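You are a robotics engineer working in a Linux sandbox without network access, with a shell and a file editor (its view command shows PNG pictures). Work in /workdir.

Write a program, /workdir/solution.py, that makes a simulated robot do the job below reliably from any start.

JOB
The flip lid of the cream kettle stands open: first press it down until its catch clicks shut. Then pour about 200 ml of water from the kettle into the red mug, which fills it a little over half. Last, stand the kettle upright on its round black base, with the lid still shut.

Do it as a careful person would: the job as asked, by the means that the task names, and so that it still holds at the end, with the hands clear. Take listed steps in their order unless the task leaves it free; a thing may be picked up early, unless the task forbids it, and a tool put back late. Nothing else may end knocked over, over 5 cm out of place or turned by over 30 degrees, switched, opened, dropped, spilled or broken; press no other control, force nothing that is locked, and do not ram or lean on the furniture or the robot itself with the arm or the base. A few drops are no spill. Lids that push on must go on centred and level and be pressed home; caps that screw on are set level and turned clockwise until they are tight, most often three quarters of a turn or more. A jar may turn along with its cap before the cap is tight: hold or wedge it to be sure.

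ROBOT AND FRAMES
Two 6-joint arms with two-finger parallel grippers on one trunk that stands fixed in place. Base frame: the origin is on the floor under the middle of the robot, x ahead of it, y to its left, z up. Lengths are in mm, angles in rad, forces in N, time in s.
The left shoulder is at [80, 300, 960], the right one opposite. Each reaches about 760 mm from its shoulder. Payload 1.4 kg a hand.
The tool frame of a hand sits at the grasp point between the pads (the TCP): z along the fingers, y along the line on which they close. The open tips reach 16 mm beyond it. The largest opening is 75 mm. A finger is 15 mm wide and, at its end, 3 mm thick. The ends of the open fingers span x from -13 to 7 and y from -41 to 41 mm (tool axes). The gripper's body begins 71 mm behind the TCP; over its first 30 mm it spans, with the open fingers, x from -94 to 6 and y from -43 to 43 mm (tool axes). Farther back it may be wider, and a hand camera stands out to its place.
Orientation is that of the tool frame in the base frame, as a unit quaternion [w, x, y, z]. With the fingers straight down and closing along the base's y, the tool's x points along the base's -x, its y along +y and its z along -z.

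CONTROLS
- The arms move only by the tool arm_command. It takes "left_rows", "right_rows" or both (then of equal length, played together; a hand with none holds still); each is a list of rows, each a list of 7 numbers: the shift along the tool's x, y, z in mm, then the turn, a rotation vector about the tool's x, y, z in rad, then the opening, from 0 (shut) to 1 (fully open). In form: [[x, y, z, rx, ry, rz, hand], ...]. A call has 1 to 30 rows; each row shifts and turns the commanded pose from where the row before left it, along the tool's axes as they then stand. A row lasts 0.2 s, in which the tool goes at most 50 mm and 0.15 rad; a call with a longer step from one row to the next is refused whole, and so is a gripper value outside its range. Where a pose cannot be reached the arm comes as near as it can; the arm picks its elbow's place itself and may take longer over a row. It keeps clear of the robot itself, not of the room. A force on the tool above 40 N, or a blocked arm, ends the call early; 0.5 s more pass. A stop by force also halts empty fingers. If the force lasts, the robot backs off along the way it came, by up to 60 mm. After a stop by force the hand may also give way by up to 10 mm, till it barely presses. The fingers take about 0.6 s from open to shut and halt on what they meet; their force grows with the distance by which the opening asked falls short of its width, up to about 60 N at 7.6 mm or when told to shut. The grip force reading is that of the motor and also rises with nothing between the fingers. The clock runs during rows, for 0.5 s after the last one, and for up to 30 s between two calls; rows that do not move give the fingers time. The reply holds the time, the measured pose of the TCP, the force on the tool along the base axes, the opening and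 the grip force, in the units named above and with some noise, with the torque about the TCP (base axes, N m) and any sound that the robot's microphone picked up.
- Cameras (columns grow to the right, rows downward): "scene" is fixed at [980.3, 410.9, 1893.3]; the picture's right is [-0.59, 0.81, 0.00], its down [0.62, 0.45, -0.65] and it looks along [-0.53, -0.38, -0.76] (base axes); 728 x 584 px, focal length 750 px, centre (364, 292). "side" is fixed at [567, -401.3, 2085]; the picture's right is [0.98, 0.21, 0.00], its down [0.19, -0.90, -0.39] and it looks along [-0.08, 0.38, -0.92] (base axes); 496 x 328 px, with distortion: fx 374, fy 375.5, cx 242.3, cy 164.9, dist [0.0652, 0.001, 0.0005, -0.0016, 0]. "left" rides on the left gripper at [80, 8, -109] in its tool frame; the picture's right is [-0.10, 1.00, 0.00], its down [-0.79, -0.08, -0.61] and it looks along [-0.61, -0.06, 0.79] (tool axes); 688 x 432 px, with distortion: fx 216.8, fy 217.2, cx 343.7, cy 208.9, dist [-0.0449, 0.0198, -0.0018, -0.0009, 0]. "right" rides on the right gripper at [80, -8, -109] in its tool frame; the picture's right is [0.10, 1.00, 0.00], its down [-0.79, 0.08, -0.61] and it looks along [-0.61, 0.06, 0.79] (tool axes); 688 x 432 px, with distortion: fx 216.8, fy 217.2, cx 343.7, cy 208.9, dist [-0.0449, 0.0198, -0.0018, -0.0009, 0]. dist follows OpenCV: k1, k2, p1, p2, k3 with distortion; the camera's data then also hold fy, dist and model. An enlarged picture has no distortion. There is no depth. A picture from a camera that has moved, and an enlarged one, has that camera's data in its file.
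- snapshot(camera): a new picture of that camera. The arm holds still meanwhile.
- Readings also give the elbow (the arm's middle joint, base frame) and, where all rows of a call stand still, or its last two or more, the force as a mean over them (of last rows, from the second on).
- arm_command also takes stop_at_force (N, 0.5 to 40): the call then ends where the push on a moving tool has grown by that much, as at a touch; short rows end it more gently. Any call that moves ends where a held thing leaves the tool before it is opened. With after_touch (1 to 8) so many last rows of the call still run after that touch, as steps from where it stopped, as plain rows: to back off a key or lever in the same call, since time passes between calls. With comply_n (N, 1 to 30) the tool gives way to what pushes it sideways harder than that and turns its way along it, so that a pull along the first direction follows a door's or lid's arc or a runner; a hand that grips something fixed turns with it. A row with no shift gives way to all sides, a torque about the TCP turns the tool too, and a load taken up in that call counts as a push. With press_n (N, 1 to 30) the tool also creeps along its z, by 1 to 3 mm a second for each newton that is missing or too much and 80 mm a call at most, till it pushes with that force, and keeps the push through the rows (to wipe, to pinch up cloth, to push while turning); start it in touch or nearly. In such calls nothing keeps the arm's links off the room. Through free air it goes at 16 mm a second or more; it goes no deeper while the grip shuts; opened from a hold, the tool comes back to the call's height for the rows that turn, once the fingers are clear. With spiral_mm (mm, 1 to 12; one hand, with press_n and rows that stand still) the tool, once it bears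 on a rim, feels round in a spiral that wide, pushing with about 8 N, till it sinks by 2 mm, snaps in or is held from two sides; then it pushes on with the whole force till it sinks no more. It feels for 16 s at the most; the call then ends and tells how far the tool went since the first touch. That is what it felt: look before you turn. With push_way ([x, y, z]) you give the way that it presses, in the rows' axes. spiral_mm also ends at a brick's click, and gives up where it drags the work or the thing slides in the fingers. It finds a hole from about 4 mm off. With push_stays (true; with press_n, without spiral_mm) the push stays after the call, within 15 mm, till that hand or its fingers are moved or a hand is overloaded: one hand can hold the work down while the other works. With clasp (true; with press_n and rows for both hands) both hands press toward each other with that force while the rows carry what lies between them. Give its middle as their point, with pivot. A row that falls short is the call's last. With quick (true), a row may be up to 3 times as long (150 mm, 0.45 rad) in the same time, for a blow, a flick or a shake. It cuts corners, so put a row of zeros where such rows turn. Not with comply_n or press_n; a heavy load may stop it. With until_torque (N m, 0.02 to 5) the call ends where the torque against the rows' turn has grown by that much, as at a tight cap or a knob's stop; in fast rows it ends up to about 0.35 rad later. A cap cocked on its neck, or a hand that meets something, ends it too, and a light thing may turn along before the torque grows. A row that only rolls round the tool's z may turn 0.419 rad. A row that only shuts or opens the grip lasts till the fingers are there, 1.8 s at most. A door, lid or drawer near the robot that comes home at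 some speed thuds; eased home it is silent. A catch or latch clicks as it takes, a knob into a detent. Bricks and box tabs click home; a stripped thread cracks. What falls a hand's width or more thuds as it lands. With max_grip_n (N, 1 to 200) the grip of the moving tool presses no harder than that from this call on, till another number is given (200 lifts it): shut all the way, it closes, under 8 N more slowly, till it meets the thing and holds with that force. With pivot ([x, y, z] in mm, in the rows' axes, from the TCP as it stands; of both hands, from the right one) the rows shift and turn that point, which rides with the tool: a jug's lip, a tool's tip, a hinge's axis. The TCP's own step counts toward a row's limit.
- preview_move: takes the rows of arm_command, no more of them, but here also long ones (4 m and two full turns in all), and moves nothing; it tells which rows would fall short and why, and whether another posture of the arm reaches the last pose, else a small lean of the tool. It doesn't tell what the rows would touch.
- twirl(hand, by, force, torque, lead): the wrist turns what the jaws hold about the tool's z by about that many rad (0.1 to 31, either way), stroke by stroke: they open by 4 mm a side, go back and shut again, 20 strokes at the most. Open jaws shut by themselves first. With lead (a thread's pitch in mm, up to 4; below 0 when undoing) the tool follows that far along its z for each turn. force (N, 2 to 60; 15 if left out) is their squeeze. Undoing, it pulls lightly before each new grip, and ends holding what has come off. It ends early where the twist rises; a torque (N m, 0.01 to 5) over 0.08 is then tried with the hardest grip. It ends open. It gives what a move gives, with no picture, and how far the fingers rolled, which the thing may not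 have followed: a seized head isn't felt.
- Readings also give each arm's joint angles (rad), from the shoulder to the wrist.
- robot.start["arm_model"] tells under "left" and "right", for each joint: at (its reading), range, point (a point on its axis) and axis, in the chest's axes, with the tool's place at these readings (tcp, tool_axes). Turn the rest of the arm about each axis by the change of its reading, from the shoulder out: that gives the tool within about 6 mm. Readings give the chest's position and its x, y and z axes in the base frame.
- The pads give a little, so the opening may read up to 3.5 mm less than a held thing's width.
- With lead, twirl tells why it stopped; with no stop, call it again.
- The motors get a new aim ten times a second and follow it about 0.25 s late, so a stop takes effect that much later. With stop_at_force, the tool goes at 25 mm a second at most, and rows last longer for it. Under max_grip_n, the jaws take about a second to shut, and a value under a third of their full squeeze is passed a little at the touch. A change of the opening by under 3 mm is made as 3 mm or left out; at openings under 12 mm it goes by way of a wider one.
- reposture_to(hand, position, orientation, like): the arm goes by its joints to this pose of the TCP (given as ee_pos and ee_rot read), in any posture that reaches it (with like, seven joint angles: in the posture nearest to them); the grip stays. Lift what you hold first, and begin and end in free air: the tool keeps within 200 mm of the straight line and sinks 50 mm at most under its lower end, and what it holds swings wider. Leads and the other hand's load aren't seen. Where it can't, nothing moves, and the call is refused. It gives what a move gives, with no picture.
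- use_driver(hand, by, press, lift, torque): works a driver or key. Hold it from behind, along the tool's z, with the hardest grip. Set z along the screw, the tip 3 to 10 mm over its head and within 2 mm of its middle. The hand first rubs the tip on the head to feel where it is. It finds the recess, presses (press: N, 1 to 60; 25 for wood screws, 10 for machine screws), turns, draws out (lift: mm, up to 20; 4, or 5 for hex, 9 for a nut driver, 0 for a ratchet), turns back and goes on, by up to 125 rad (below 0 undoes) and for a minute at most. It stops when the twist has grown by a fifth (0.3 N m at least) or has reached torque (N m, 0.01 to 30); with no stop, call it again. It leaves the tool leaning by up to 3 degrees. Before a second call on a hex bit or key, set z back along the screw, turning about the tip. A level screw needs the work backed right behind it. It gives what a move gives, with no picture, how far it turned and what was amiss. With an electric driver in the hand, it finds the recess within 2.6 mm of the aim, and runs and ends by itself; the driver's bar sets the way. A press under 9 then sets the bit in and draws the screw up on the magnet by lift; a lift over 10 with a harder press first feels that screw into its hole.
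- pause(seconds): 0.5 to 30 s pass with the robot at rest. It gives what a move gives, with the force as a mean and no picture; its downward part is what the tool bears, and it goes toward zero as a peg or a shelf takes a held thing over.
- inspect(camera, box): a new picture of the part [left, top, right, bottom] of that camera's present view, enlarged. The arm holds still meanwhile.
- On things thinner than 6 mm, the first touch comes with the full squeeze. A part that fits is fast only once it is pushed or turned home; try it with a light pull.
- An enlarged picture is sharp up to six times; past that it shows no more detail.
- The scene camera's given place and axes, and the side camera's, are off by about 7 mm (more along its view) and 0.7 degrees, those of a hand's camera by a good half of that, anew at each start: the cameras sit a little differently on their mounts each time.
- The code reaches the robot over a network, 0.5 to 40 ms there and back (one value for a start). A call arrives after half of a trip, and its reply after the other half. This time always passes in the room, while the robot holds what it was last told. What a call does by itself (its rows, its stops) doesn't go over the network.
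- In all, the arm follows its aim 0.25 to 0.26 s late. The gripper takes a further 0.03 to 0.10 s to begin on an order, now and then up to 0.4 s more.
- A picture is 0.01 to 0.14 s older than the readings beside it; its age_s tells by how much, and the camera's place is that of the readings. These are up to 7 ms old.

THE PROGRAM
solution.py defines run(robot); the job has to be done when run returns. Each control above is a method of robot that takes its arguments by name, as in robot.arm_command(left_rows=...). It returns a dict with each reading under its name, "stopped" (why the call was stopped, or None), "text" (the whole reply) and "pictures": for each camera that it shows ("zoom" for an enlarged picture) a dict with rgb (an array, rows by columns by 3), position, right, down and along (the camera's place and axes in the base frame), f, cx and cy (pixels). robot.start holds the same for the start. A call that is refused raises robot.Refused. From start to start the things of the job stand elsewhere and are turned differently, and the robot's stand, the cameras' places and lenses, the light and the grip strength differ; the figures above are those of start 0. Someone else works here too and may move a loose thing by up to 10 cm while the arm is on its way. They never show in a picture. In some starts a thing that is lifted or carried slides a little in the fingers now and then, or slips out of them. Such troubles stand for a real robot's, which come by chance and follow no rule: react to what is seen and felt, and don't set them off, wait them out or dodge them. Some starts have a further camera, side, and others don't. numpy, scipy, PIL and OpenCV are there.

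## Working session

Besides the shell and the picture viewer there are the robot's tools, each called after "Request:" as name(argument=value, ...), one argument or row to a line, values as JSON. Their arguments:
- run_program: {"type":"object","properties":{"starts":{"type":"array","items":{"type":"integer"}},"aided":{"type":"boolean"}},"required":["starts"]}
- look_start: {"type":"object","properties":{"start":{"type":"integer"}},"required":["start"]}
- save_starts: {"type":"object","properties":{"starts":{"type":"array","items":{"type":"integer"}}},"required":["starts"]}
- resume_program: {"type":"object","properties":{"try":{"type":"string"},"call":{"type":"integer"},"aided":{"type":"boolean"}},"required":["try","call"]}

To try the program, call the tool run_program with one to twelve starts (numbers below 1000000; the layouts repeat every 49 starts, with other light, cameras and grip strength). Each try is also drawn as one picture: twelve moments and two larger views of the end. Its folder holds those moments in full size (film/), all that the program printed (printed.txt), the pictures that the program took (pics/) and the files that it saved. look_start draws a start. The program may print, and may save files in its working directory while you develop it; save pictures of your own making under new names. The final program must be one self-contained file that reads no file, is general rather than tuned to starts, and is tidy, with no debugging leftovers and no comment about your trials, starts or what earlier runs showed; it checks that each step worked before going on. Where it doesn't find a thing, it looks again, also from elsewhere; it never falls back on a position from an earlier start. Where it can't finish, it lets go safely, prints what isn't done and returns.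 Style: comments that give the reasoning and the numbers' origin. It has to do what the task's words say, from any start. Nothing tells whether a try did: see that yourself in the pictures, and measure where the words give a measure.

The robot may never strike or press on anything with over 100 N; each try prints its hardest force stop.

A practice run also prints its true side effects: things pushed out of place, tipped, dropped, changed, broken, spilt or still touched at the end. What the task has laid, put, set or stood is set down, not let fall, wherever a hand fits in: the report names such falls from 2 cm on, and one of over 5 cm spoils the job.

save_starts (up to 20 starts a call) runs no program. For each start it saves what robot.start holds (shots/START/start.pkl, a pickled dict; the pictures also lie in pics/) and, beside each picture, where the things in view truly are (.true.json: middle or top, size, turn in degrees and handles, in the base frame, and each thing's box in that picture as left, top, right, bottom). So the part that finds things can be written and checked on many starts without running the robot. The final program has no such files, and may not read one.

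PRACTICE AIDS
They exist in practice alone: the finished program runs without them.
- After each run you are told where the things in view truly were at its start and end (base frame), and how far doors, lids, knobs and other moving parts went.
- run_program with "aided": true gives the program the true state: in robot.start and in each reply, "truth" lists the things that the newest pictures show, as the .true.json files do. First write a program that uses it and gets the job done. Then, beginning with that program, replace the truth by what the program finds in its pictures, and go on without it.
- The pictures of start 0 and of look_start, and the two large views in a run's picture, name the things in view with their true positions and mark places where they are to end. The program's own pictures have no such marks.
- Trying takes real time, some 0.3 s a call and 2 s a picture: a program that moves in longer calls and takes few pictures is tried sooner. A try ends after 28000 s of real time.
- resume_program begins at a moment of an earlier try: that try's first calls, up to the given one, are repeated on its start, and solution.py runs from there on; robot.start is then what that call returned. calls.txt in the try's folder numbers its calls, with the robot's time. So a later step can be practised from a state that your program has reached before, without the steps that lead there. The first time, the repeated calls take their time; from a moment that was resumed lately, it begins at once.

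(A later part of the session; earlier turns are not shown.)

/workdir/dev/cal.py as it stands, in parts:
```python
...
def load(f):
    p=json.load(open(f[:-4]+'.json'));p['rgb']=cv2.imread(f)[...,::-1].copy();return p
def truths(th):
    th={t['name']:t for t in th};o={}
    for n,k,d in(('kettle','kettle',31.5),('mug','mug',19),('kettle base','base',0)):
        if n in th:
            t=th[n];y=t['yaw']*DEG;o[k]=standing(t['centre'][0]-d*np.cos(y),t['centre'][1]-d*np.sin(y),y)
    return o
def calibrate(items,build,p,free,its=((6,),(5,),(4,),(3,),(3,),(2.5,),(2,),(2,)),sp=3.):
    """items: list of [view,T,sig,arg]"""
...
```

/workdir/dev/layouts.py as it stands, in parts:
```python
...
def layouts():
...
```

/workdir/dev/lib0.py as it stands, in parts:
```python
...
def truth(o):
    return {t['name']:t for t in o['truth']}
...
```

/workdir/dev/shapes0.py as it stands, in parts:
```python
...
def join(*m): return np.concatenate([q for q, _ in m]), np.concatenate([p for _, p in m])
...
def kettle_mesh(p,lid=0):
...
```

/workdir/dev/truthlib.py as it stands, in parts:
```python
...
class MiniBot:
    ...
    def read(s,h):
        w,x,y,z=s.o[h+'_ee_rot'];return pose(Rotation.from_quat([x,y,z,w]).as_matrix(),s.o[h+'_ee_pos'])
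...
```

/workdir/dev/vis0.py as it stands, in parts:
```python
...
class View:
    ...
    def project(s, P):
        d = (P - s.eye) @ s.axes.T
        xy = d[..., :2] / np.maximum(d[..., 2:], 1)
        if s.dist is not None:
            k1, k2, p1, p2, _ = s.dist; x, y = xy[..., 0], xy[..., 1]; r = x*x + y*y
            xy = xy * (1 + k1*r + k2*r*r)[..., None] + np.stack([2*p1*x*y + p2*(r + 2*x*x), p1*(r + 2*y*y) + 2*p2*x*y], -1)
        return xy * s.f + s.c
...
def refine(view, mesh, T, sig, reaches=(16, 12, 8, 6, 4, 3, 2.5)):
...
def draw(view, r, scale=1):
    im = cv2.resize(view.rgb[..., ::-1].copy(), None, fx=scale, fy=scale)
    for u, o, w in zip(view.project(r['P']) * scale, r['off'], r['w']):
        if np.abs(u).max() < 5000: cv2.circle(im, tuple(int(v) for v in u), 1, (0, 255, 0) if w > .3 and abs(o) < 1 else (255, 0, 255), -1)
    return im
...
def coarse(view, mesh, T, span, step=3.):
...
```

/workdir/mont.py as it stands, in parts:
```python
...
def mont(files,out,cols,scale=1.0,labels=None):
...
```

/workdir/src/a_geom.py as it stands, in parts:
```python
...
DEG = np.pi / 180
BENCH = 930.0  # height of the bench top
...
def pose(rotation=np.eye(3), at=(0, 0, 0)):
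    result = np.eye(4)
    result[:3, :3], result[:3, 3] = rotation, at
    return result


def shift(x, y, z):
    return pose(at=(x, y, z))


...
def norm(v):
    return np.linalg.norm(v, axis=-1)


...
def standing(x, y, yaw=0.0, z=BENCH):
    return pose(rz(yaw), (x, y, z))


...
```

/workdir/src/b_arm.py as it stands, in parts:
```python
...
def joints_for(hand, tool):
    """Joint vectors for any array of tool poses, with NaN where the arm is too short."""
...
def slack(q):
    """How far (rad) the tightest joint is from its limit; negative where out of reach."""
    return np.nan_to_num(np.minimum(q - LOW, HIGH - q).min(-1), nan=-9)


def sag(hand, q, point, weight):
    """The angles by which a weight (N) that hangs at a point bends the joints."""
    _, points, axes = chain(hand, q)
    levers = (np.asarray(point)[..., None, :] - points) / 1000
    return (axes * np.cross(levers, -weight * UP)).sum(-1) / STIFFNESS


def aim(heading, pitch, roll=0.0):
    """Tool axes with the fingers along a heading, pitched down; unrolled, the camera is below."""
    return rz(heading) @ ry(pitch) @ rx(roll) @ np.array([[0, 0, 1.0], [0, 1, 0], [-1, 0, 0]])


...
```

```bash
cd /workdir && ls runs v; ls runs/005*/ runs/005*/pics runs/016*/pics | head -120; ls shots/3 shots/3/pics; cat shots/3/pics/000_scene.true.json | head -80
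```

```text
runs:
003_start17
003_start3
004_start25
005_start15
005_start21
005_start3
005_start30
005_start31
005_start5
006_start25
007_start25
008_start25
009_start25
010_start25
011_start25
012_start25
013_start17
014_start17
015_start17
016_start17
017_start3
018_start3
019_start3
020_start16
020_start28
020_start33
020_start7

v:
a.png
m0.png
m12.png
m24.png
runs/005_start15/:
calls.txt
film
film.png
pics
printed.txt
solution.py
truth.json

runs/005_start15/pics:
000_left.json
000_left.png
000_right.json
000_right.png
000_scene.json
000_scene.png
000_side.json
000_side.png
001_zoom.json
001_zoom.png
002_zoom.json
002_zoom.png
003_zoom.json
003_zoom.png
004_zoom.json
004_zoom.png
005_zoom.json
005_zoom.png
006_zoom.json
006_zoom.png

runs/005_start21/:
calls.txt
film
film.png
pics
printed.txt
solution.py
truth.json

runs/005_start21/pics:
000_left.json
000_left.png
000_right.json
000_right.png
000_scene.json
000_scene.png
000_side.json
000_side.png
001_zoom.json
001_zoom.png
002_zoom.json
002_zoom.png
003_zoom.json
003_zoom.png
004_zoom.json
004_zoom.png
005_zoom.json
005_zoom.png
006_zoom.json
006_zoom.png

runs/005_start3/:
calls.txt
film
film.png
pics
printed.txt
solution.py
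truth.json

runs/005_start3/pics:
000_left.json
000_left.png
000_right.json
000_right.png
000_scene.json
000_scene.png
000_side.json
000_side.png
001_zoom.json
001_zoom.png
002_zoom.json
002_zoom.png
003_zoom.json
003_zoom.png
004_zoom.json
004_zoom.png
005_zoom.json
005_zoom.png
006_zoom.json
006_zoom.png

runs/005_start30/:
calls.txt
film
film.png
pics
printed.txt
solution.py
truth.json

runs/005_start30/pics:
000_left.json
000_left.png
000_right.json
000_right.png
000_scene.json
000_scene.png
000_side.json
000_side.png
001_zoom.json
001_zoom.png
002_zoom.json
002_zoom.png
003_zoom.json
003_zoom.png
004_zoom.json
004_zoom.png
005_zoom.json
shots/3:
pics
start.pkl

shots/3/pics:
000_left.json
000_left.png
000_left.true.json
000_right.json
000_right.png
000_right.true.json
000_scene.json
000_scene.png
000_scene.true.json
000_side.json
000_side.png
000_side.true.json
{"time_s": 0.0, "things": [{"name": "kettle lid", "centre": [655.0, -59.0, 1186.0], "handles": [[676.0, -58.0, 1206.0]], "moves": "turns", "axis": [-0.08, 1.0, 0.0], "pivot": [663.0, -59.0, 1129.0], "now": 81.8, "shut_open": [0.0, 82.0], "box": [446, 210, 492, 302]}, {"name": "kettle", "centre": [633.0, -61.0, 1028.0], "size": [219.0, 156.0, 196.0], "yaw": 5.0, "tilt": 0, "foot_top_z": [930.0, 1126.0], "handles": [[727.0, -54.0, 1043.0]], "box": [364, 274, 520, 451]}, {"name": "mug", "centre": [426.0, -212.0, 977.0], "size": [116.0, 78.0, 95.0], "yaw": -83.0, "tilt": 0, "foot_top_z": [930.0, 1025.0], "handles": [[433.0, -265.0, 985.0]], "box": [276, 438, 344, 542]}, {"name": "kettle base", "centre": [585.0, 187.0, 942.0], "size": [179.0, 179.0, 23.0], "yaw": 48.0, "tilt": 1, "foot_top_z": [930.0, 955.0], "box": [311, 249, 419, 333]}, {"name": "battery pack", "centre": [542.0, 594.0, 966.0], "size": [114.0, 72.0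, 58.0], "yaw": 138.0, "tilt": 91, "foot_top_z": [930.0, 1003.0], "box": [263, 124, 328, 181]}, {"name": "assembly bench third drawer", "centre": [556.0, 200.0, 762.0], "handles": [[339.0, 200.0, 782.0]], "moves": "slides", "axis": [-1.0, 0.0, 0.0], "now": 0.0, "shut_open": [0.0, 379.0], "box": [220, 347, 237, 409]}, {"name": "cordless drill pack right latch", "centre": [575.0, 571.0, 1000.0], "handles": [[578.0, 575.0, 1002.0]], "moves": "turns", "axis": [-0.74, 0.67, 0.0], "pivot": [561.0, 555.0, 999.0], "now": -0.0, "shut_open": [0.0, 8.0], "box": [307, 135, 322, 147]}, {"name": "bench sponge", "centre": [650.0, -450.0, 945.0], "corners": [[679.0, -493.0, 947.0], [679.0, -407.0, 947.0], [621.0, -407.0, 947.0], [621.0, -493.0, 947.0]], "top_z": 960.0}, {"name": "assembly bench fourth drawer", "centre": [556.0, -400.0, 762.0], "handles": [[339.0, -400.0, 782.0]], "moves": "slides", "axis": [-1.0, 0.0, 0.0], "now": 0.0, "shut_open": [0.0, 379.0]}]}
```

View /workdir/start0/pics/000_scene.png

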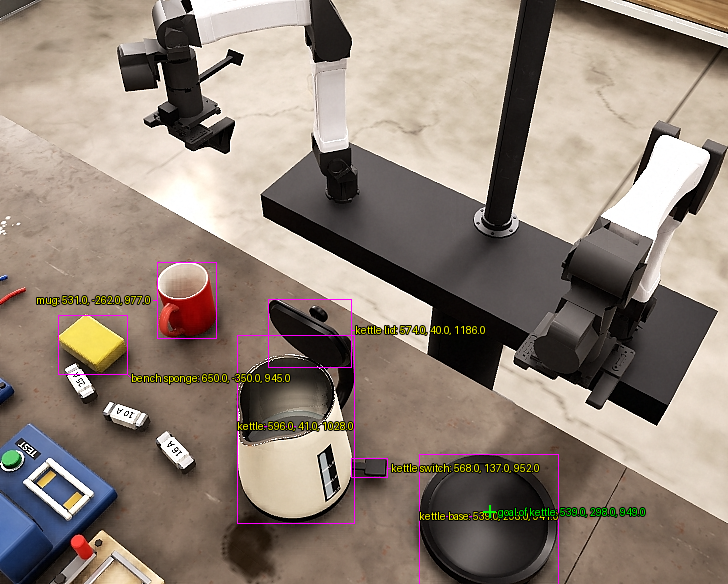

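```bash
cd /workdir && cat > t.py <<'E'
exec(open('dev/cal.py').read())
p=json.load(open('dev/p3.json'));ims=[]
K=standing(598,-54,-72.6*DEG)
for f in ['019_start3/pics/%s_zoom'%n for n in ('040','041','048','055','062')]:
    v=View(load(f'runs/{f}.png'));sig=np.array([15,15,15,.05,.05,.05]);m=kettle_mesh(p,0)
    T,r=refine(v,m,coarse(v,m,K,30),sig,(12,10,8,6,4,3));ims.append(draw(v,r))
for s in (3,):
  tr=truths(json.load(open(f'runs/005_start{s}/truth.json')))
  for n in (1,):
    v=View(load(f'runs/005_start{s}/pics/00{n}_zoom.png'));sig=np.array([10,10,10,.01,.01,.02])
    T,r=refine(v,kettle_mesh(p,82*DEG),tr['kettle'],sig*2,(24,20,16,12,8,6,4,3));ims.append(draw(v,r))
mont(ims,'v/a.png',3,0.9)
E
python t.py
```

```text
(no output)
```

View /workdir/v/a.png

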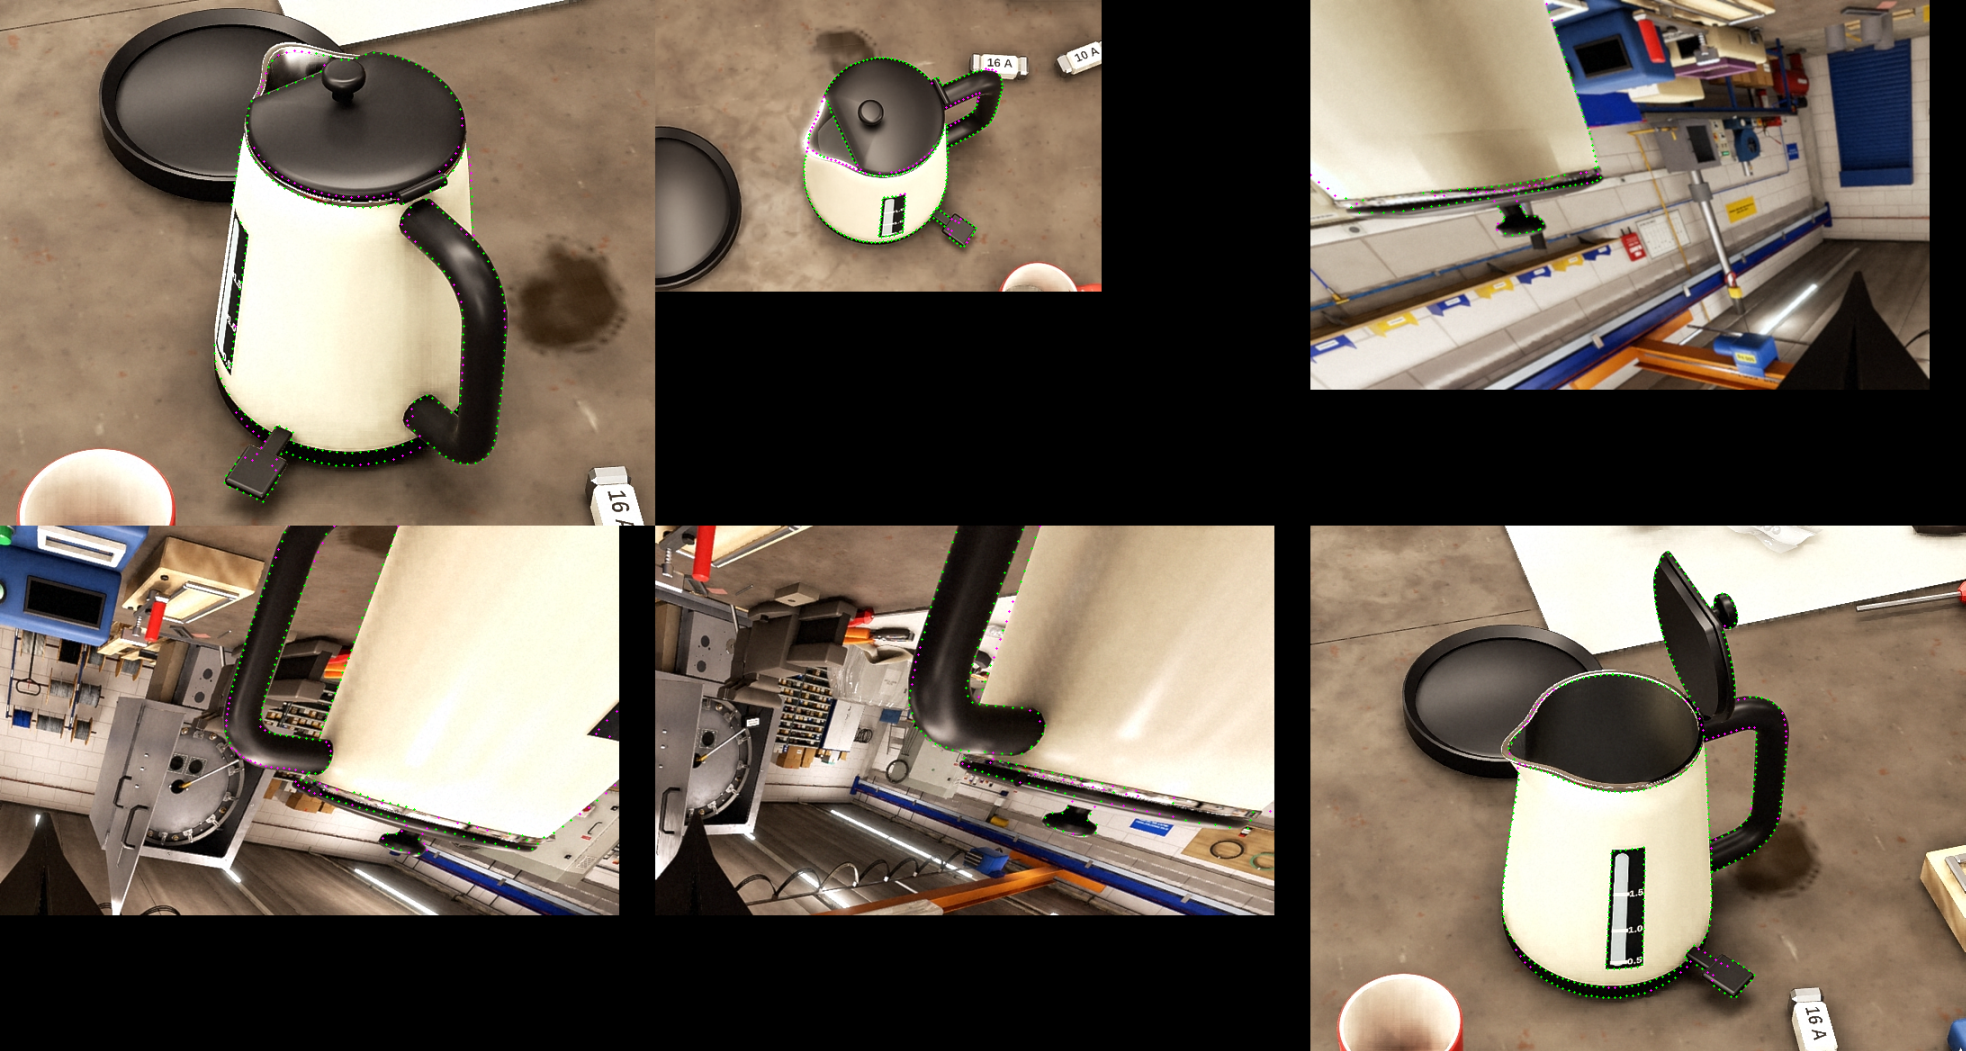

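```bash
cd /workdir && cat > t.py <<'E'
exec(open('dev/cal.py').read())
p=json.load(open('dev/p3.json'));ims=[]
im,ib=[],[]
for s in (3,5,21,30,15,31):
  tr=truths(json.load(open(f'runs/005_start{s}/truth.json')))
  for n,k,mesh,L in ((2,'mug',mug_mesh,im),(5,'mug',mug_mesh,im),(3,'base',base_mesh,ib),(6,'base',base_mesh,ib)):
    try: v=View(load(f'runs/005_start{s}/pics/00{n}_zoom.png'))
    except Exception as e: print(s,n,e);continue
    sig=np.array([10,10,10,.01,.01,.02]);m=mesh(p)
    T,r=refine(v,m,coarse(v,m,tr[k],36),sig,(10,8,6,4,3));L.append([v,T,sig,(),tr[k]])
p,res=calibrate(im,mug_mesh,p,'mr0 mri mx mz0 mz1 mt mw'.split(),its=((4,),(3,),(3,),(2.5,),(2,),(2,)))
ims=[draw(i[0],r) for i,r in zip(im,res)][:4]
p,res=calibrate(ib,base_mesh,p,'Bh0 Bh'.split(),its=((4,),(3,),(3,),(2.5,),(2,),(2,)))
ims+=[draw(i[0],r) for i,r in zip(ib,res)][:2]
print({k:p[k] for k in 'mr0 mri mx mz0 mz1 mt mw Bh0 Bh'.split()})
mont(ims,'v/a.png',3,0.8)
E
python t.py
```

```text
[0.69 0.57 0.59 0.48 0.67 0.63 0.57 0.76 0.73 0.78 0.7  0.61]
[0.75 0.66 0.7  0.62 0.81 0.67 0.61 0.86 0.77 0.79 0.73 0.72]
[0.74 0.64 0.68 0.63 0.77 0.7  0.6  0.86 0.84 0.8  0.81 0.71]
[0.73 0.68 0.67 0.63 0.72 0.72 0.63 0.86 0.82 0.8  0.8  0.69]
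[0.74 0.67 0.67 0.67 0.76 0.77 0.64 0.88 0.81 0.81 0.77 0.78]
[0.73 0.67 0.67 0.65 0.77 0.75 0.67 0.85 0.8  0.81 0.77 0.77]
[0.7  0.71 0.63 0.74 0.76 0.94 0.68 0.88 0.93 0.94 0.84 0.82]
[0.7  0.76 0.69 0.77 0.82 0.96 0.71 0.93 0.93 0.94 0.86 0.81]
[0.7  0.81 0.68 0.77 0.84 0.96 0.7  0.93 0.95 0.94 0.84 0.82]
[0.7  0.82 0.68 0.77 0.85 0.96 0.7  0.94 0.94 0.94 0.86 0.82]
[0.71 0.84 0.69 0.78 0.85 0.96 0.71 0.94 0.96 0.95 0.92 0.83]
[0.74 0.85 0.68 0.78 0.85 0.96 0.7  0.94 0.94 0.94 0.92 0.82]
{'mr0': 36.34, 'mri': 36.13, 'mx': 71.14, 'mz0': 25.02, 'mz1': 82.72, 'mt': 4.42, 'mw': 7.43, 'Bh0': 19.79, 'Bh': 24.92}
```

View /workdir/v/a.png

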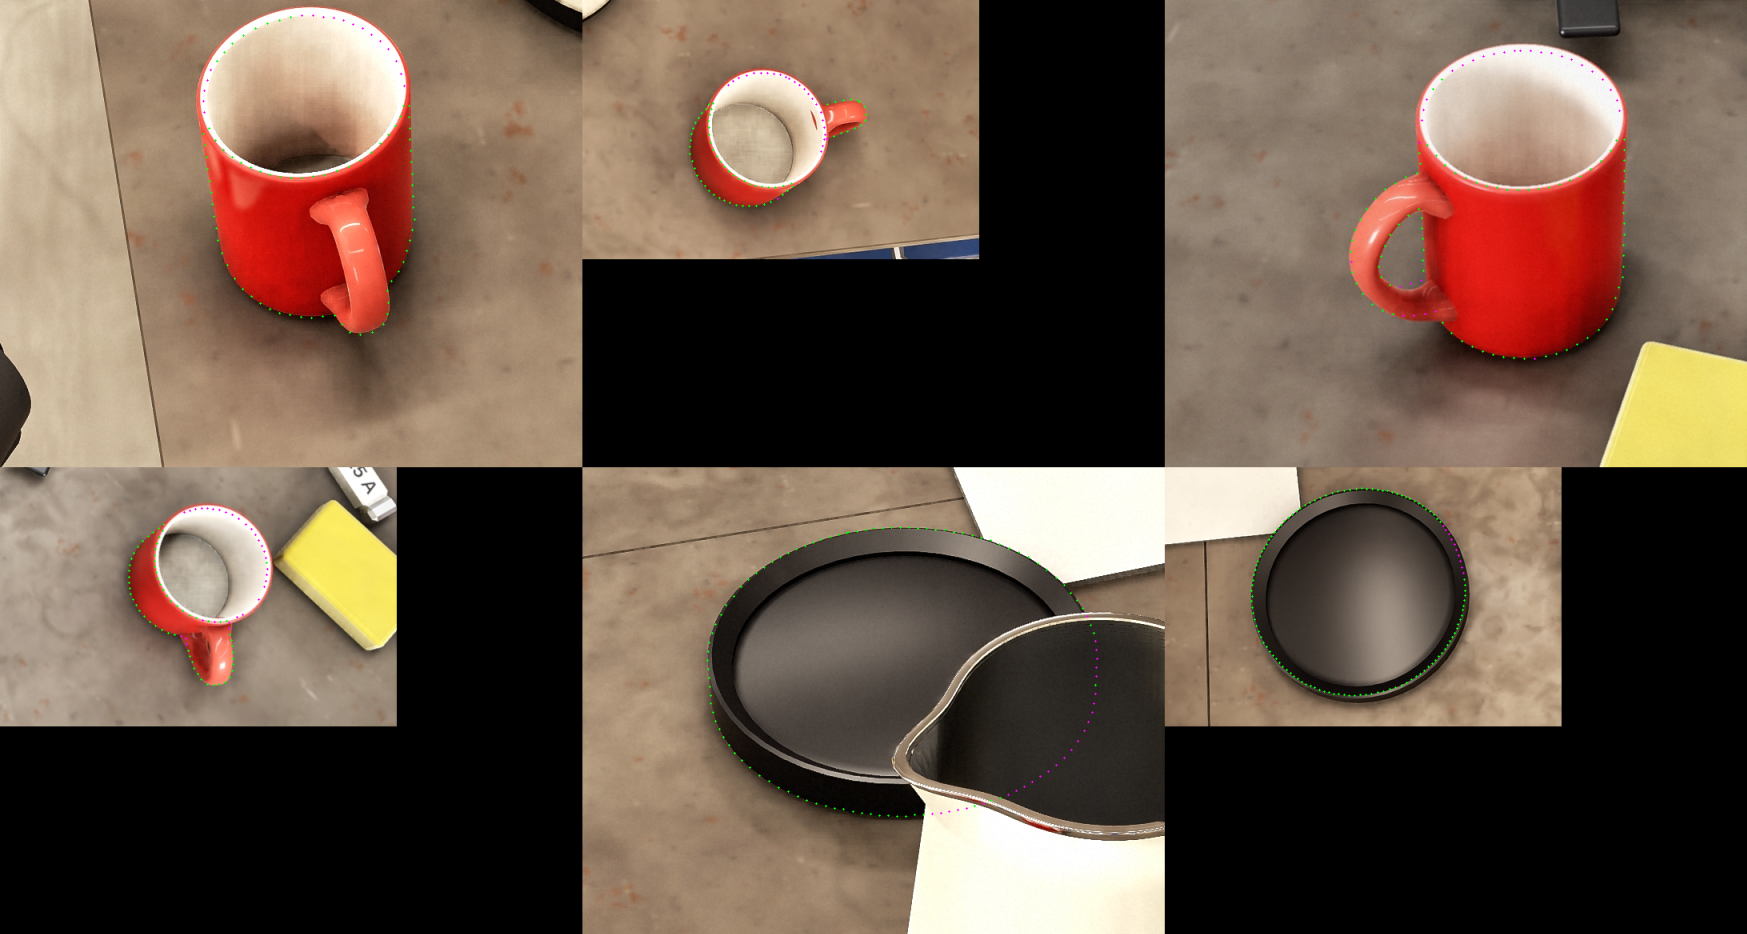

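```bash
cd /workdir && cat > t.py <<'E'
exec(open('dev/cal.py').read())
import pickle
exec(open('src/b_arm.py').read())
from dev.layouts import layouts
L=layouts()
for s in range(39):
    st=pickle.load(open(f'shots/{s}/start.pkl','rb'));o='%2d K(%3.0f %4.0f %4.0f) M(%3.0f %4.0f %4.0f) B(%3.0f %3.0f)'%(s,*L[s]['kettle'][:2],L[s]['kettle'][2]/DEG,*L[s]['mug'][:2],L[s]['mug'][2]/DEG,*L[s]['base'][:2])
    for c in ('scene','side'):
        if c in st['pictures']:
            p=st['pictures'][c];d=np.array(p['position'])-[*L[s]['mug'][:2],1025];v=View(p);h,w=p['rgb'].shape[:2]
            vis=''.join(k[0] if (lambda u:(u>0).all() and (u<[w,h]).all())(v.project(np.array([[*L[s][k][:2],z] for z in (930,1030)]))) else '-' for k in ('kettle','mug','base'))
            o+=' | %s az%4.0f el%2.0f d%4.0f f%3.0f %s'%(c[:2],np.arctan2(d[1],d[0])/DEG,np.arctan2(d[2],norm(d[:2]))/DEG,norm(d),p['f'],vis)
    print(o)
E
python t.py; python - <<'E'
import pickle
st=pickle.load(open('/workdir/shots/3/start.pkl','rb'))
print([k for k in st]); print({k:v for k,v in st['pictures']['left'].items() if k!='rgb'})
E
```

```text
 0 K(627   42 -178) M(513 -267   15) B(539 298) | sc az  55 el47 d1197 f750 kmb | si az -68 el82 d1070 f374 kmb
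 1 K(557 -112  164) M(614 -317  138) B(549 141) | sc az  22 el65 d 992 f688 kmb | si az-170 el78 d1065 f432 kmb
 2 K(493  -39 -130) M(476 -280 -109) B(519 228) | sc az  77 el52 d1155 f651 kmb | si az  53 el83 d1070 f323 kmb
 3 K(602  -64    5) M(424 -193  -83) B(585 187) | sc az -96 el53 d 974 f802 kmb | si az 126 el75 d1109 f433 kmb
 4 K(523    7 -171) M(567 -235  164) B(724 254) | sc az  67 el52 d1193 f608 kmb | si az -54 el85 d1106 f433 kmb
 5 K(463 -177  -11) M(512 -418 -130) B(522 167) | sc az -73 el45 d1510 f802 kmb | si az 163 el73 d1072 f433 kmb
 6 K(515 -157  160) M(541 -354   74) B(476 108) | sc az -19 el63 d 889 f604 kmb | si az-168 el80 d1031 f402 kmb
 7 K(533  -69  169) M(522 -261  168) B(569 153) | sc az  39 el57 d1410 f802 kmb | si az 133 el86 d1070 f408 kmb
 8 K(470 -108   -1) M(402 -291   87) B(693 108) | sc az-162 el60 d 968 f564 kmb | si az  20 el81 d1120 f433 kmb
 9 K(563  -40 -168) M(538 -261   71) B(463 225) | sc az  26 el58 d1032 f802 kmb | si az 110 el82 d1103 f345 kmb
10 K(683    7  -92) M(500 -294  -60) B(459 179) | sc az  52 el41 d1153 f802 kmb | si az 141 el76 d1114 f433 kmb
11 K(632   18  151) M(596 -280 -121) B(562 294) | sc az  45 el54 d1098 f738 kmb | si az 160 el76 d1060 f406 kmb
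12 K(618 -110   -7) M(583 -317 -157) B(487 112) | sc az-150 el56 d1374 f762 kmb | si az 145 el63 d1168 f337 kmb
13 K(482  -53  111) M(557 -239  -78) B(529 272) | sc az -89 el62 d 952 f690 kmb | si az 158 el68 d1160 f433 kmb
14 K(640   45 -172) M(552 -240   -6) B(665 300) | sc az  34 el49 d1142 f667 kmb | si az  84 el80 d1120 f397 kmb
15 K(615   45 -156) M(594 -171  154) B(643 278) | sc az  41 el40 d1072 f662 kmb | si az 110 el62 d1162 f433 kmb
16 K(550  -51   97) M(409 -252  -48) B(509 269) | sc az -17 el63 d1053 f786 kmb | si az 121 el72 d1145 f433 kmb
17 K(460   -2  -78) M(539 -290  144) B(533 265) | sc az  70 el38 d1166 f619 kmb | si az 108 el59 d1204 f379 kmb
18 K(517  -66 -177) M(416 -233  -89) B(539 217) | sc az   1 el56 d1050 f756 kmb | si az  83 el68 d1139 f375 kmb
19 K(562  -16 -178) M(438 -200   15) B(417 212) | sc az  -8 el56 d1018 f802 kmb | si az  72 el78 d1111 f433 kmb
20 K(451  -22  -88) M(459 -252  -77) B(427 256) | sc az  54 el48 d1105 f704 kmb | si az 137 el79 d1115 f433 kmb
21 K(568  -33   -9) M(459 -320  -25) B(567 213) | sc az  98 el46 d1231 f621 kmb | si az 136 el70 d1129 f433 kmb
22 K(564  -36  177) M(535 -261  -37) B(518 192) | sc az  17 el59 d 957 f699 kmb | si az -96 el83 d1318 f433 kmb
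23 K(588  -66   -7) M(555 -355    3) B(561 184) | sc az-156 el62 d1381 f760 kmb | si az 130 el69 d1166 f433 kmb
24 K(443 -117   39) M(520 -318 -153) B(493 167) | sc az-133 el60 d 945 f759 kmb | si az  34 el81 d1031 f344 kmb
25 K(564  -12   67) M(581 -262  -91) B(590 297) | sc az -63 el65 d1239 f802 kmb | si az 107 el70 d1135 f368 kmb
26 K(533  -86  174) M(544 -355 -128) B(582 169) | sc az  19 el53 d1000 f667 kmb | si az  99 el68 d1154 f358 kmb
27 K(528 -107    8) M(609 -291   99) B(556 198) | sc az-169 el50 d1130 f577 kmb | si az  89 el76 d1183 f433 kmb
28 K(525  -63  -13) M(623 -301 -154) B(535 197) | sc az 112 el49 d1222 f626 kmb | si az 164 el72 d1120 f433 kmb
29 K(568  -27  -92) M(407 -165  -72) B(586 215) | sc az  74 el47 d1115 f615 kmb | si az 157 el85 d1084 f433 kmb
30 K(613 -121   13) M(487 -396   50) B(681 106) | sc az -81 el76 d 961 f687 kmb | si az  67 el66 d1188 f433 kmb
31 K(440 -110   88) M(391 -329  103) B(639 104) | sc az -46 el51 d 917 f722 kmb | si az-132 el84 d1023 f402 kmb
32 K(592  -10 -171) M(434 -217    2) B(546 244) | sc az  21 el44 d1448 f802 kmb | si az  13 el85 d1094 f433 kmb
33 K(561  -30  -93) M(459 -270   45) B(512 200) | sc az  86 el53 d1524 f802 kmb | si az  65 el82 d1093 f370 kmb
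34 K(585   69  -96) M(556 -226 -162) B(545 323) | sc az  74 el48 d1189 f664 kmb | si az  88 el81 d1143 f397 kmb
35 K(539    5  -95) M(432 -251  157) B(512 244) | sc az  74 el44 d1181 f645 kmb | si az 118 el80 d1108 f433 kmb
36 K(598  -46  177) M(440 -211  -39) B(559 200) | sc az  -9 el49 d 971 f790 kmb | si az  57 el70 d1081 f433 kmb
37 K(522  -40  164) M(499 -233    5) B(513 230) | sc az   2 el52 d 977 f736 kmb | si az  89 el70 d1135 f385 kmb
38 K(501  -89 -137) M(542 -430 -171) B(475 159) | sc az  62 el47 d1511 f802 kmb | si az 113 el76 d1107 f298 kmb
['stopped', 'text', 'clock', 'left_ee_pos', 'left_ee_rot', 'left_ft_force', 'left_moment', 'left_grip_width', 'left_grasp_force', 'left_joint angles', 'left_elbow', 'right_ee_pos', 'right_ee_rot', 'right_ft_force', 'right_moment', 'right_grip_width', 'right_grasp_force', 'right_joint angles', 'right_elbow', 'chest position', 'chest axes', 'pictures', 'arm_model']
{'position': array([ 224.1,  308.9, 1143.1]), 'right': array([ 0.0967,  0.9952, -0.0088]), 'down': array([ 0.7961, -0.0719,  0.6008]), 'along': array([ 0.5974, -0.065 , -0.7993]), 'f': 216.8, 'cx': 343.7, 'cy': 208.9, 'fy': 217.2, 'dist': array([-0.0449,  0.0198, -0.0018, -0.0009,  0.    ]), 'model': 'radial', 'age_s': 0.031}
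```

```bash
cd /workdir && cat > t.py <<'E'
for f in ('a_geom','b_arm','e_room'): exec(open(f'src/{f}.py').read())
from dev.layouts import layouts
L=layouts()
def grasp(side,pitch=8*DEG,depth=26): return pose(aim(side*90*DEG,pitch),(125,0,100))@shift(0,0,depth)
Y=np.arange(-180,180,10)
def ok(h,x,y,side,z=BENCH,rest=False):
    K=np.array([standing(x,y,a*DEG,z) for a in Y]);G=grasp(side)
    s=[slack(joints_for(h,K@G@shift(0,0,d))) for d in (5,-65)]
    for dz in (10,60):
        K1=shift(0,0,dz)@K;q=joints_for(h,K1@G);sg=sag(h,q,(K1@[4,0,75,1])[:,:3],13)
        s.append(slack(q-sg));s.append(slack(q))
        if rest: s.append(0.175-np.nan_to_num(np.abs(sg).max(1),nan=9)+.05)
    return np.min(s,0)>0.05
def knob(h,x,y):
    T=np.array([pose(aim(a*DEG,7*DEG),(x,y,BENCH+222))@shift(2,0,4) for a in Y])
    return slack(joints_for(h,T))>0.05
def rng(m):
    if not m.any(): return '-'
    return ','.join('%d..%d'%(Y[i],Y[(i+np.argmin(np.roll(m,-i))-1)%36]) for i in range(36) if m[i] and not m[i-1])
for s in range(39):
    x,y,a=L[s]['kettle'];bx,by,_=L[s]['base']
    print('%2d (%3.0f %4.0f %4.0f)'%(s,x,y,a/DEG),'R+',rng(ok('right',x,y,1)),'R-',rng(ok('right',x,y,-1)),'L+',rng(ok('left',x,y,1)),'L-',rng(ok('left',x,y,-1)),'|knob',knob('right',x,y).sum()*10,knob('left',x,y).sum()*10,
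      '|base(%3.0f %3.0f)'%(bx,by),'R+',rng(ok('right',bx,by,1,949,True)),'L+',rng(ok('left',bx,by,1,949,True)),'L-',rng(ok('left',bx,by,-1,949,True)))
E
python t.py
```

```text
 0 (627   42 -178) R+ -130..-60 R- 120..-170 L+ -180..-100 L- 50..130 |knob 70 100 |base(539 298) R+ - L+ -80..-40 L- 40..80
 1 (557 -112  164) R+ -130..-30 R- 70..-180 L+ 160..-120 L- 40..120 |knob 130 70 |base(549 141) R+ - L+ -90..-70 L- 30..60
 2 (493  -39 -130) R+ -120..-10 R- 70..-180 L+ 170..-90 L- 20..120 |knob 130 130 |base(519 228) R+ - L+ -90..-50 L- 30..70
 3 (602  -64    5) R+ -130..-40 R- 90..-180 L+ 170..-120 L- 50..120 |knob 120 80 |base(585 187) R+ - L+ -90..-70 L- 40..60
 4 (523    7 -171) R+ -120..-20 R- 90..-170 L+ 170..-90 L- 20..120 |knob 120 130 |base(724 254) R+ - L+ - L- -
 5 (463 -177  -11) R+ -130..-20 R- 50..170 L+ 150..-130 L- 30..110 |knob 130 90 |base(522 167) R+ - L+ -90..-60 L- 20..60
 6 (515 -157  160) R+ -140..-20 R- 50..170 L+ 160..-130 L- 40..110 |knob 140 80 |base(476 108) R+ -30..-20 L+ -100..-60 L- 10..50
 7 (533  -69  169) R+ -130..-20 R- 70..-180 L+ 170..-110 L- 30..120 |knob 140 110 |base(569 153) R+ - L+ -90..-70 L- 40..60
 8 (470 -108   -1) R+ -130..-10 R- 60..-180 L+ 160..-110 L- 20..110 |knob 140 120 |base(693 108) R+ - L+ - L- -
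 9 (563  -40 -168) R+ -130..-30 R- 90..-180 L+ 170..-100 L- 40..120 |knob 120 100 |base(463 225) R+ - L+ -90..-50 L- 30..70
10 (683    7  -92) R+ -130..-70 R- 130..-180 L+ -180..-120 L- 70..130 |knob 0 20 |base(459 179) R+ - L+ -100..-50 L- 20..60
11 (632   18  151) R+ -130..-60 R- 110..-170 L+ -180..-110 L- 50..130 |knob 70 80 |base(562 294) R+ - L+ -80..-50 L- 40..80
12 (618 -110   -7) R+ -140..-50 R- 80..170 L+ 170..-130 L- 60..120 |knob 110 10 |base(487 112) R+ -30..-30 L+ -100..-60 L- 10..60
13 (482  -53  111) R+ -120..-10 R- 70..-180 L+ 160..-90 L- 10..120 |knob 130 130 |base(529 272) R+ - L+ -80..-40 L- 30..80
14 (640   45 -172) R+ -130..-60 R- 120..-170 L+ -180..-100 L- 50..130 |knob 50 90 |base(665 300) R+ - L+ -70..-70 L- 70..70
15 (615   45 -156) R+ -120..-50 R- 120..-170 L+ -180..-100 L- 50..130 |knob 70 100 |base(643 278) R+ - L+ -80..-70 L- 60..70
16 (550  -51   97) R+ -130..-30 R- 80..-180 L+ 170..-100 L- 30..120 |knob 130 100 |base(509 269) R+ - L+ -80..-40 L- 30..80
17 (460   -2  -78) R+ -120..-10 R- 80..-170 L+ 170..-80 L- 10..120 |knob 140 140 |base(533 265) R+ - L+ -80..-40 L- 30..70
18 (517  -66 -177) R+ -130..-20 R- 70..-180 L+ 170..-100 L- 30..120 |knob 130 110 |base(539 217) R+ - L+ -90..-50 L- 30..70
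19 (562  -16 -178) R+ -130..-30 R- 90..-170 L+ 170..-100 L- 30..120 |knob 120 110 |base(417 212) R+ -20..-20 L+ -100..-50 L- 20..70
20 (451  -22  -88) R+ -120..0 R- 70..-170 L+ 170..-80 L- 0..110 |knob 140 130 |base(427 256) R+ - L+ -90..-50 L- 30..80
21 (568  -33   -9) R+ -130..-30 R- 90..-180 L+ 170..-100 L- 40..120 |knob 120 100 |base(567 213) R+ - L+ -90..-60 L- 40..70
22 (564  -36  177) R+ -130..-30 R- 90..-180 L+ 170..-100 L- 40..120 |knob 120 100 |base(518 192) R+ - L+ -90..-50 L- 20..70
23 (588  -66   -7) R+ -130..-40 R- 90..-180 L+ 170..-120 L- 50..120 |knob 120 80 |base(561 184) R+ - L+ -90..-60 L- 30..60
24 (443 -117   39) R+ -120..-10 R- 60..170 L+ 160..-110 L- 10..110 |knob 140 120 |base(493 167) R+ -30..-30 L+ -100..-50 L- 20..60
25 (564  -12   67) R+ -130..-30 R- 90..-170 L+ 170..-100 L- 30..120 |knob 110 110 |base(590 297) R+ - L+ -80..-50 L- 50..80
26 (533  -86  174) R+ -130..-20 R- 70..-180 L+ 160..-110 L- 30..120 |knob 140 110 |base(582 169) R+ - L+ -90..-70 L- 40..60
27 (528 -107    8) R+ -130..-20 R- 70..-180 L+ 160..-120 L- 30..120 |knob 130 90 |base(556 198) R+ - L+ -90..-60 L- 30..70
28 (525  -63  -13) R+ -130..-20 R- 70..-180 L+ 170..-100 L- 30..120 |knob 130 110 |base(535 197) R+ - L+ -90..-50 L- 30..70
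29 (568  -27  -92) R+ -130..-30 R- 90..-180 L+ 170..-100 L- 40..120 |knob 120 110 |base(586 215) R+ - L+ -90..-60 L- 40..70
30 (613 -121   13) R+ -140..-50 R- 80..170 L+ 170..-140 L- 60..120 |knob 120 0 |base(681 106) R+ - L+ - L- -
31 (440 -110   88) R+ -120..-10 R- 60..-180 L+ 160..-100 L- 10..110 |knob 140 120 |base(639 104) R+ - L+ -90..-90 L- 60..60
32 (592  -10 -171) R+ -130..-40 R- 100..-180 L+ 170..-100 L- 40..130 |knob 110 100 |base(546 244) R+ - L+ -80..-50 L- 40..70
33 (561  -30  -93) R+ -130..-30 R- 90..-180 L+ 170..-100 L- 30..120 |knob 120 110 |base(512 200) R+ - L+ -90..-50 L- 20..70
34 (585   69  -96) R+ -120..-50 R- 120..-170 L+ -180..-80 L- 40..130 |knob 80 120 |base(545 323) R+ - L+ -80..-40 L- 40..80
35 (539    5  -95) R+ -120..-30 R- 90..-170 L+ 170..-90 L- 30..120 |knob 120 130 |base(512 244) R+ - L+ -90..-40 L- 30..70
36 (598  -46  177) R+ -130..-40 R- 90..-180 L+ 170..-110 L- 50..120 |knob 120 80 |base(559 200) R+ - L+ -90..-60 L- 40..70
37 (522  -40  164) R+ -130..-20 R- 80..-180 L+ 170..-100 L- 20..120 |knob 130 120 |base(513 230) R+ - L+ -90..-40 L- 30..70
38 (501  -89 -137) R+ -130..-10 R- 70..-180 L+ 160..-110 L- 20..110 |knob 140 110 |base(475 159) R+ -30..-30 L+ -100..-50 L- 20..60
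```

```bash
cd /workdir
grep -i heard runs/016_start17/printed.txt | head; cat > t.py <<'E'
exec(open('dev/cal.py').read())
import pickle
ims=[];lab=[]
for s in range(39):
    st=pickle.load(open(f'shots/{s}/start.pkl','rb'));print(s,st['left_grip_width'],st['right_grip_width'],end=' | ')
for s,h in ((0,'left'),(1,'right'),(2,'left'),(3,'right')):
    st=pickle.load(open(f'shots/{s}/start.pkl','rb'));ims.append(cv2.resize(st['pictures'][h]['rgb'][200:432,200:490,::-1],None,fx=2,fy=2,interpolation=cv2.INTER_CUBIC));lab.append(f'{s} {h}')
for d in pickle.load(open('dev/views.pkl','rb'))[:20:10]:
    ims.append(cv2.resize(cv2.imread(d['f'])[200:432,200:490],None,fx=2,fy=2,interpolation=cv2.INTER_CUBIC));lab.append(d['h'])
mont(ims,'v/a.png',3,1,lab)
E
python t.py
```

```text
0 74.9 74.9 | 1 75.1 75.1 | 2 75.1 75.1 | 3 75.1 75.1 | 4 74.9 74.9 | 5 75.0 75.0 | 6 75.0 75.0 | 7 75.0 75.0 | 8 75.0 75.0 | 9 75.0 75.0 | 10 75.0 75.0 | 11 75.0 75.0 | 12 75.0 75.0 | 13 74.9 74.9 | 14 75.2 75.2 | 15 75.0 75.0 | 16 75.0 75.0 | 17 75.0 75.0 | 18 75.1 75.1 | 19 75.0 75.0 | 20 75.0 75.0 | 21 75.0 75.0 | 22 75.1 75.1 | 23 75.0 75.0 | 24 74.9 74.9 | 25 75.0 75.0 | 26 75.0 75.0 | 27 74.9 74.9 | 28 74.9 74.9 | 29 74.9 74.9 | 30 74.9 74.9 | 31 75.0 75.0 | 32 75.0 75.0 | 33 74.9 74.9 | 34 74.9 74.9 | 35 75.0 75.0 | 36 75.1 75.1 | 37 74.9 74.9 | 38 75.0 75.0 | 
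```

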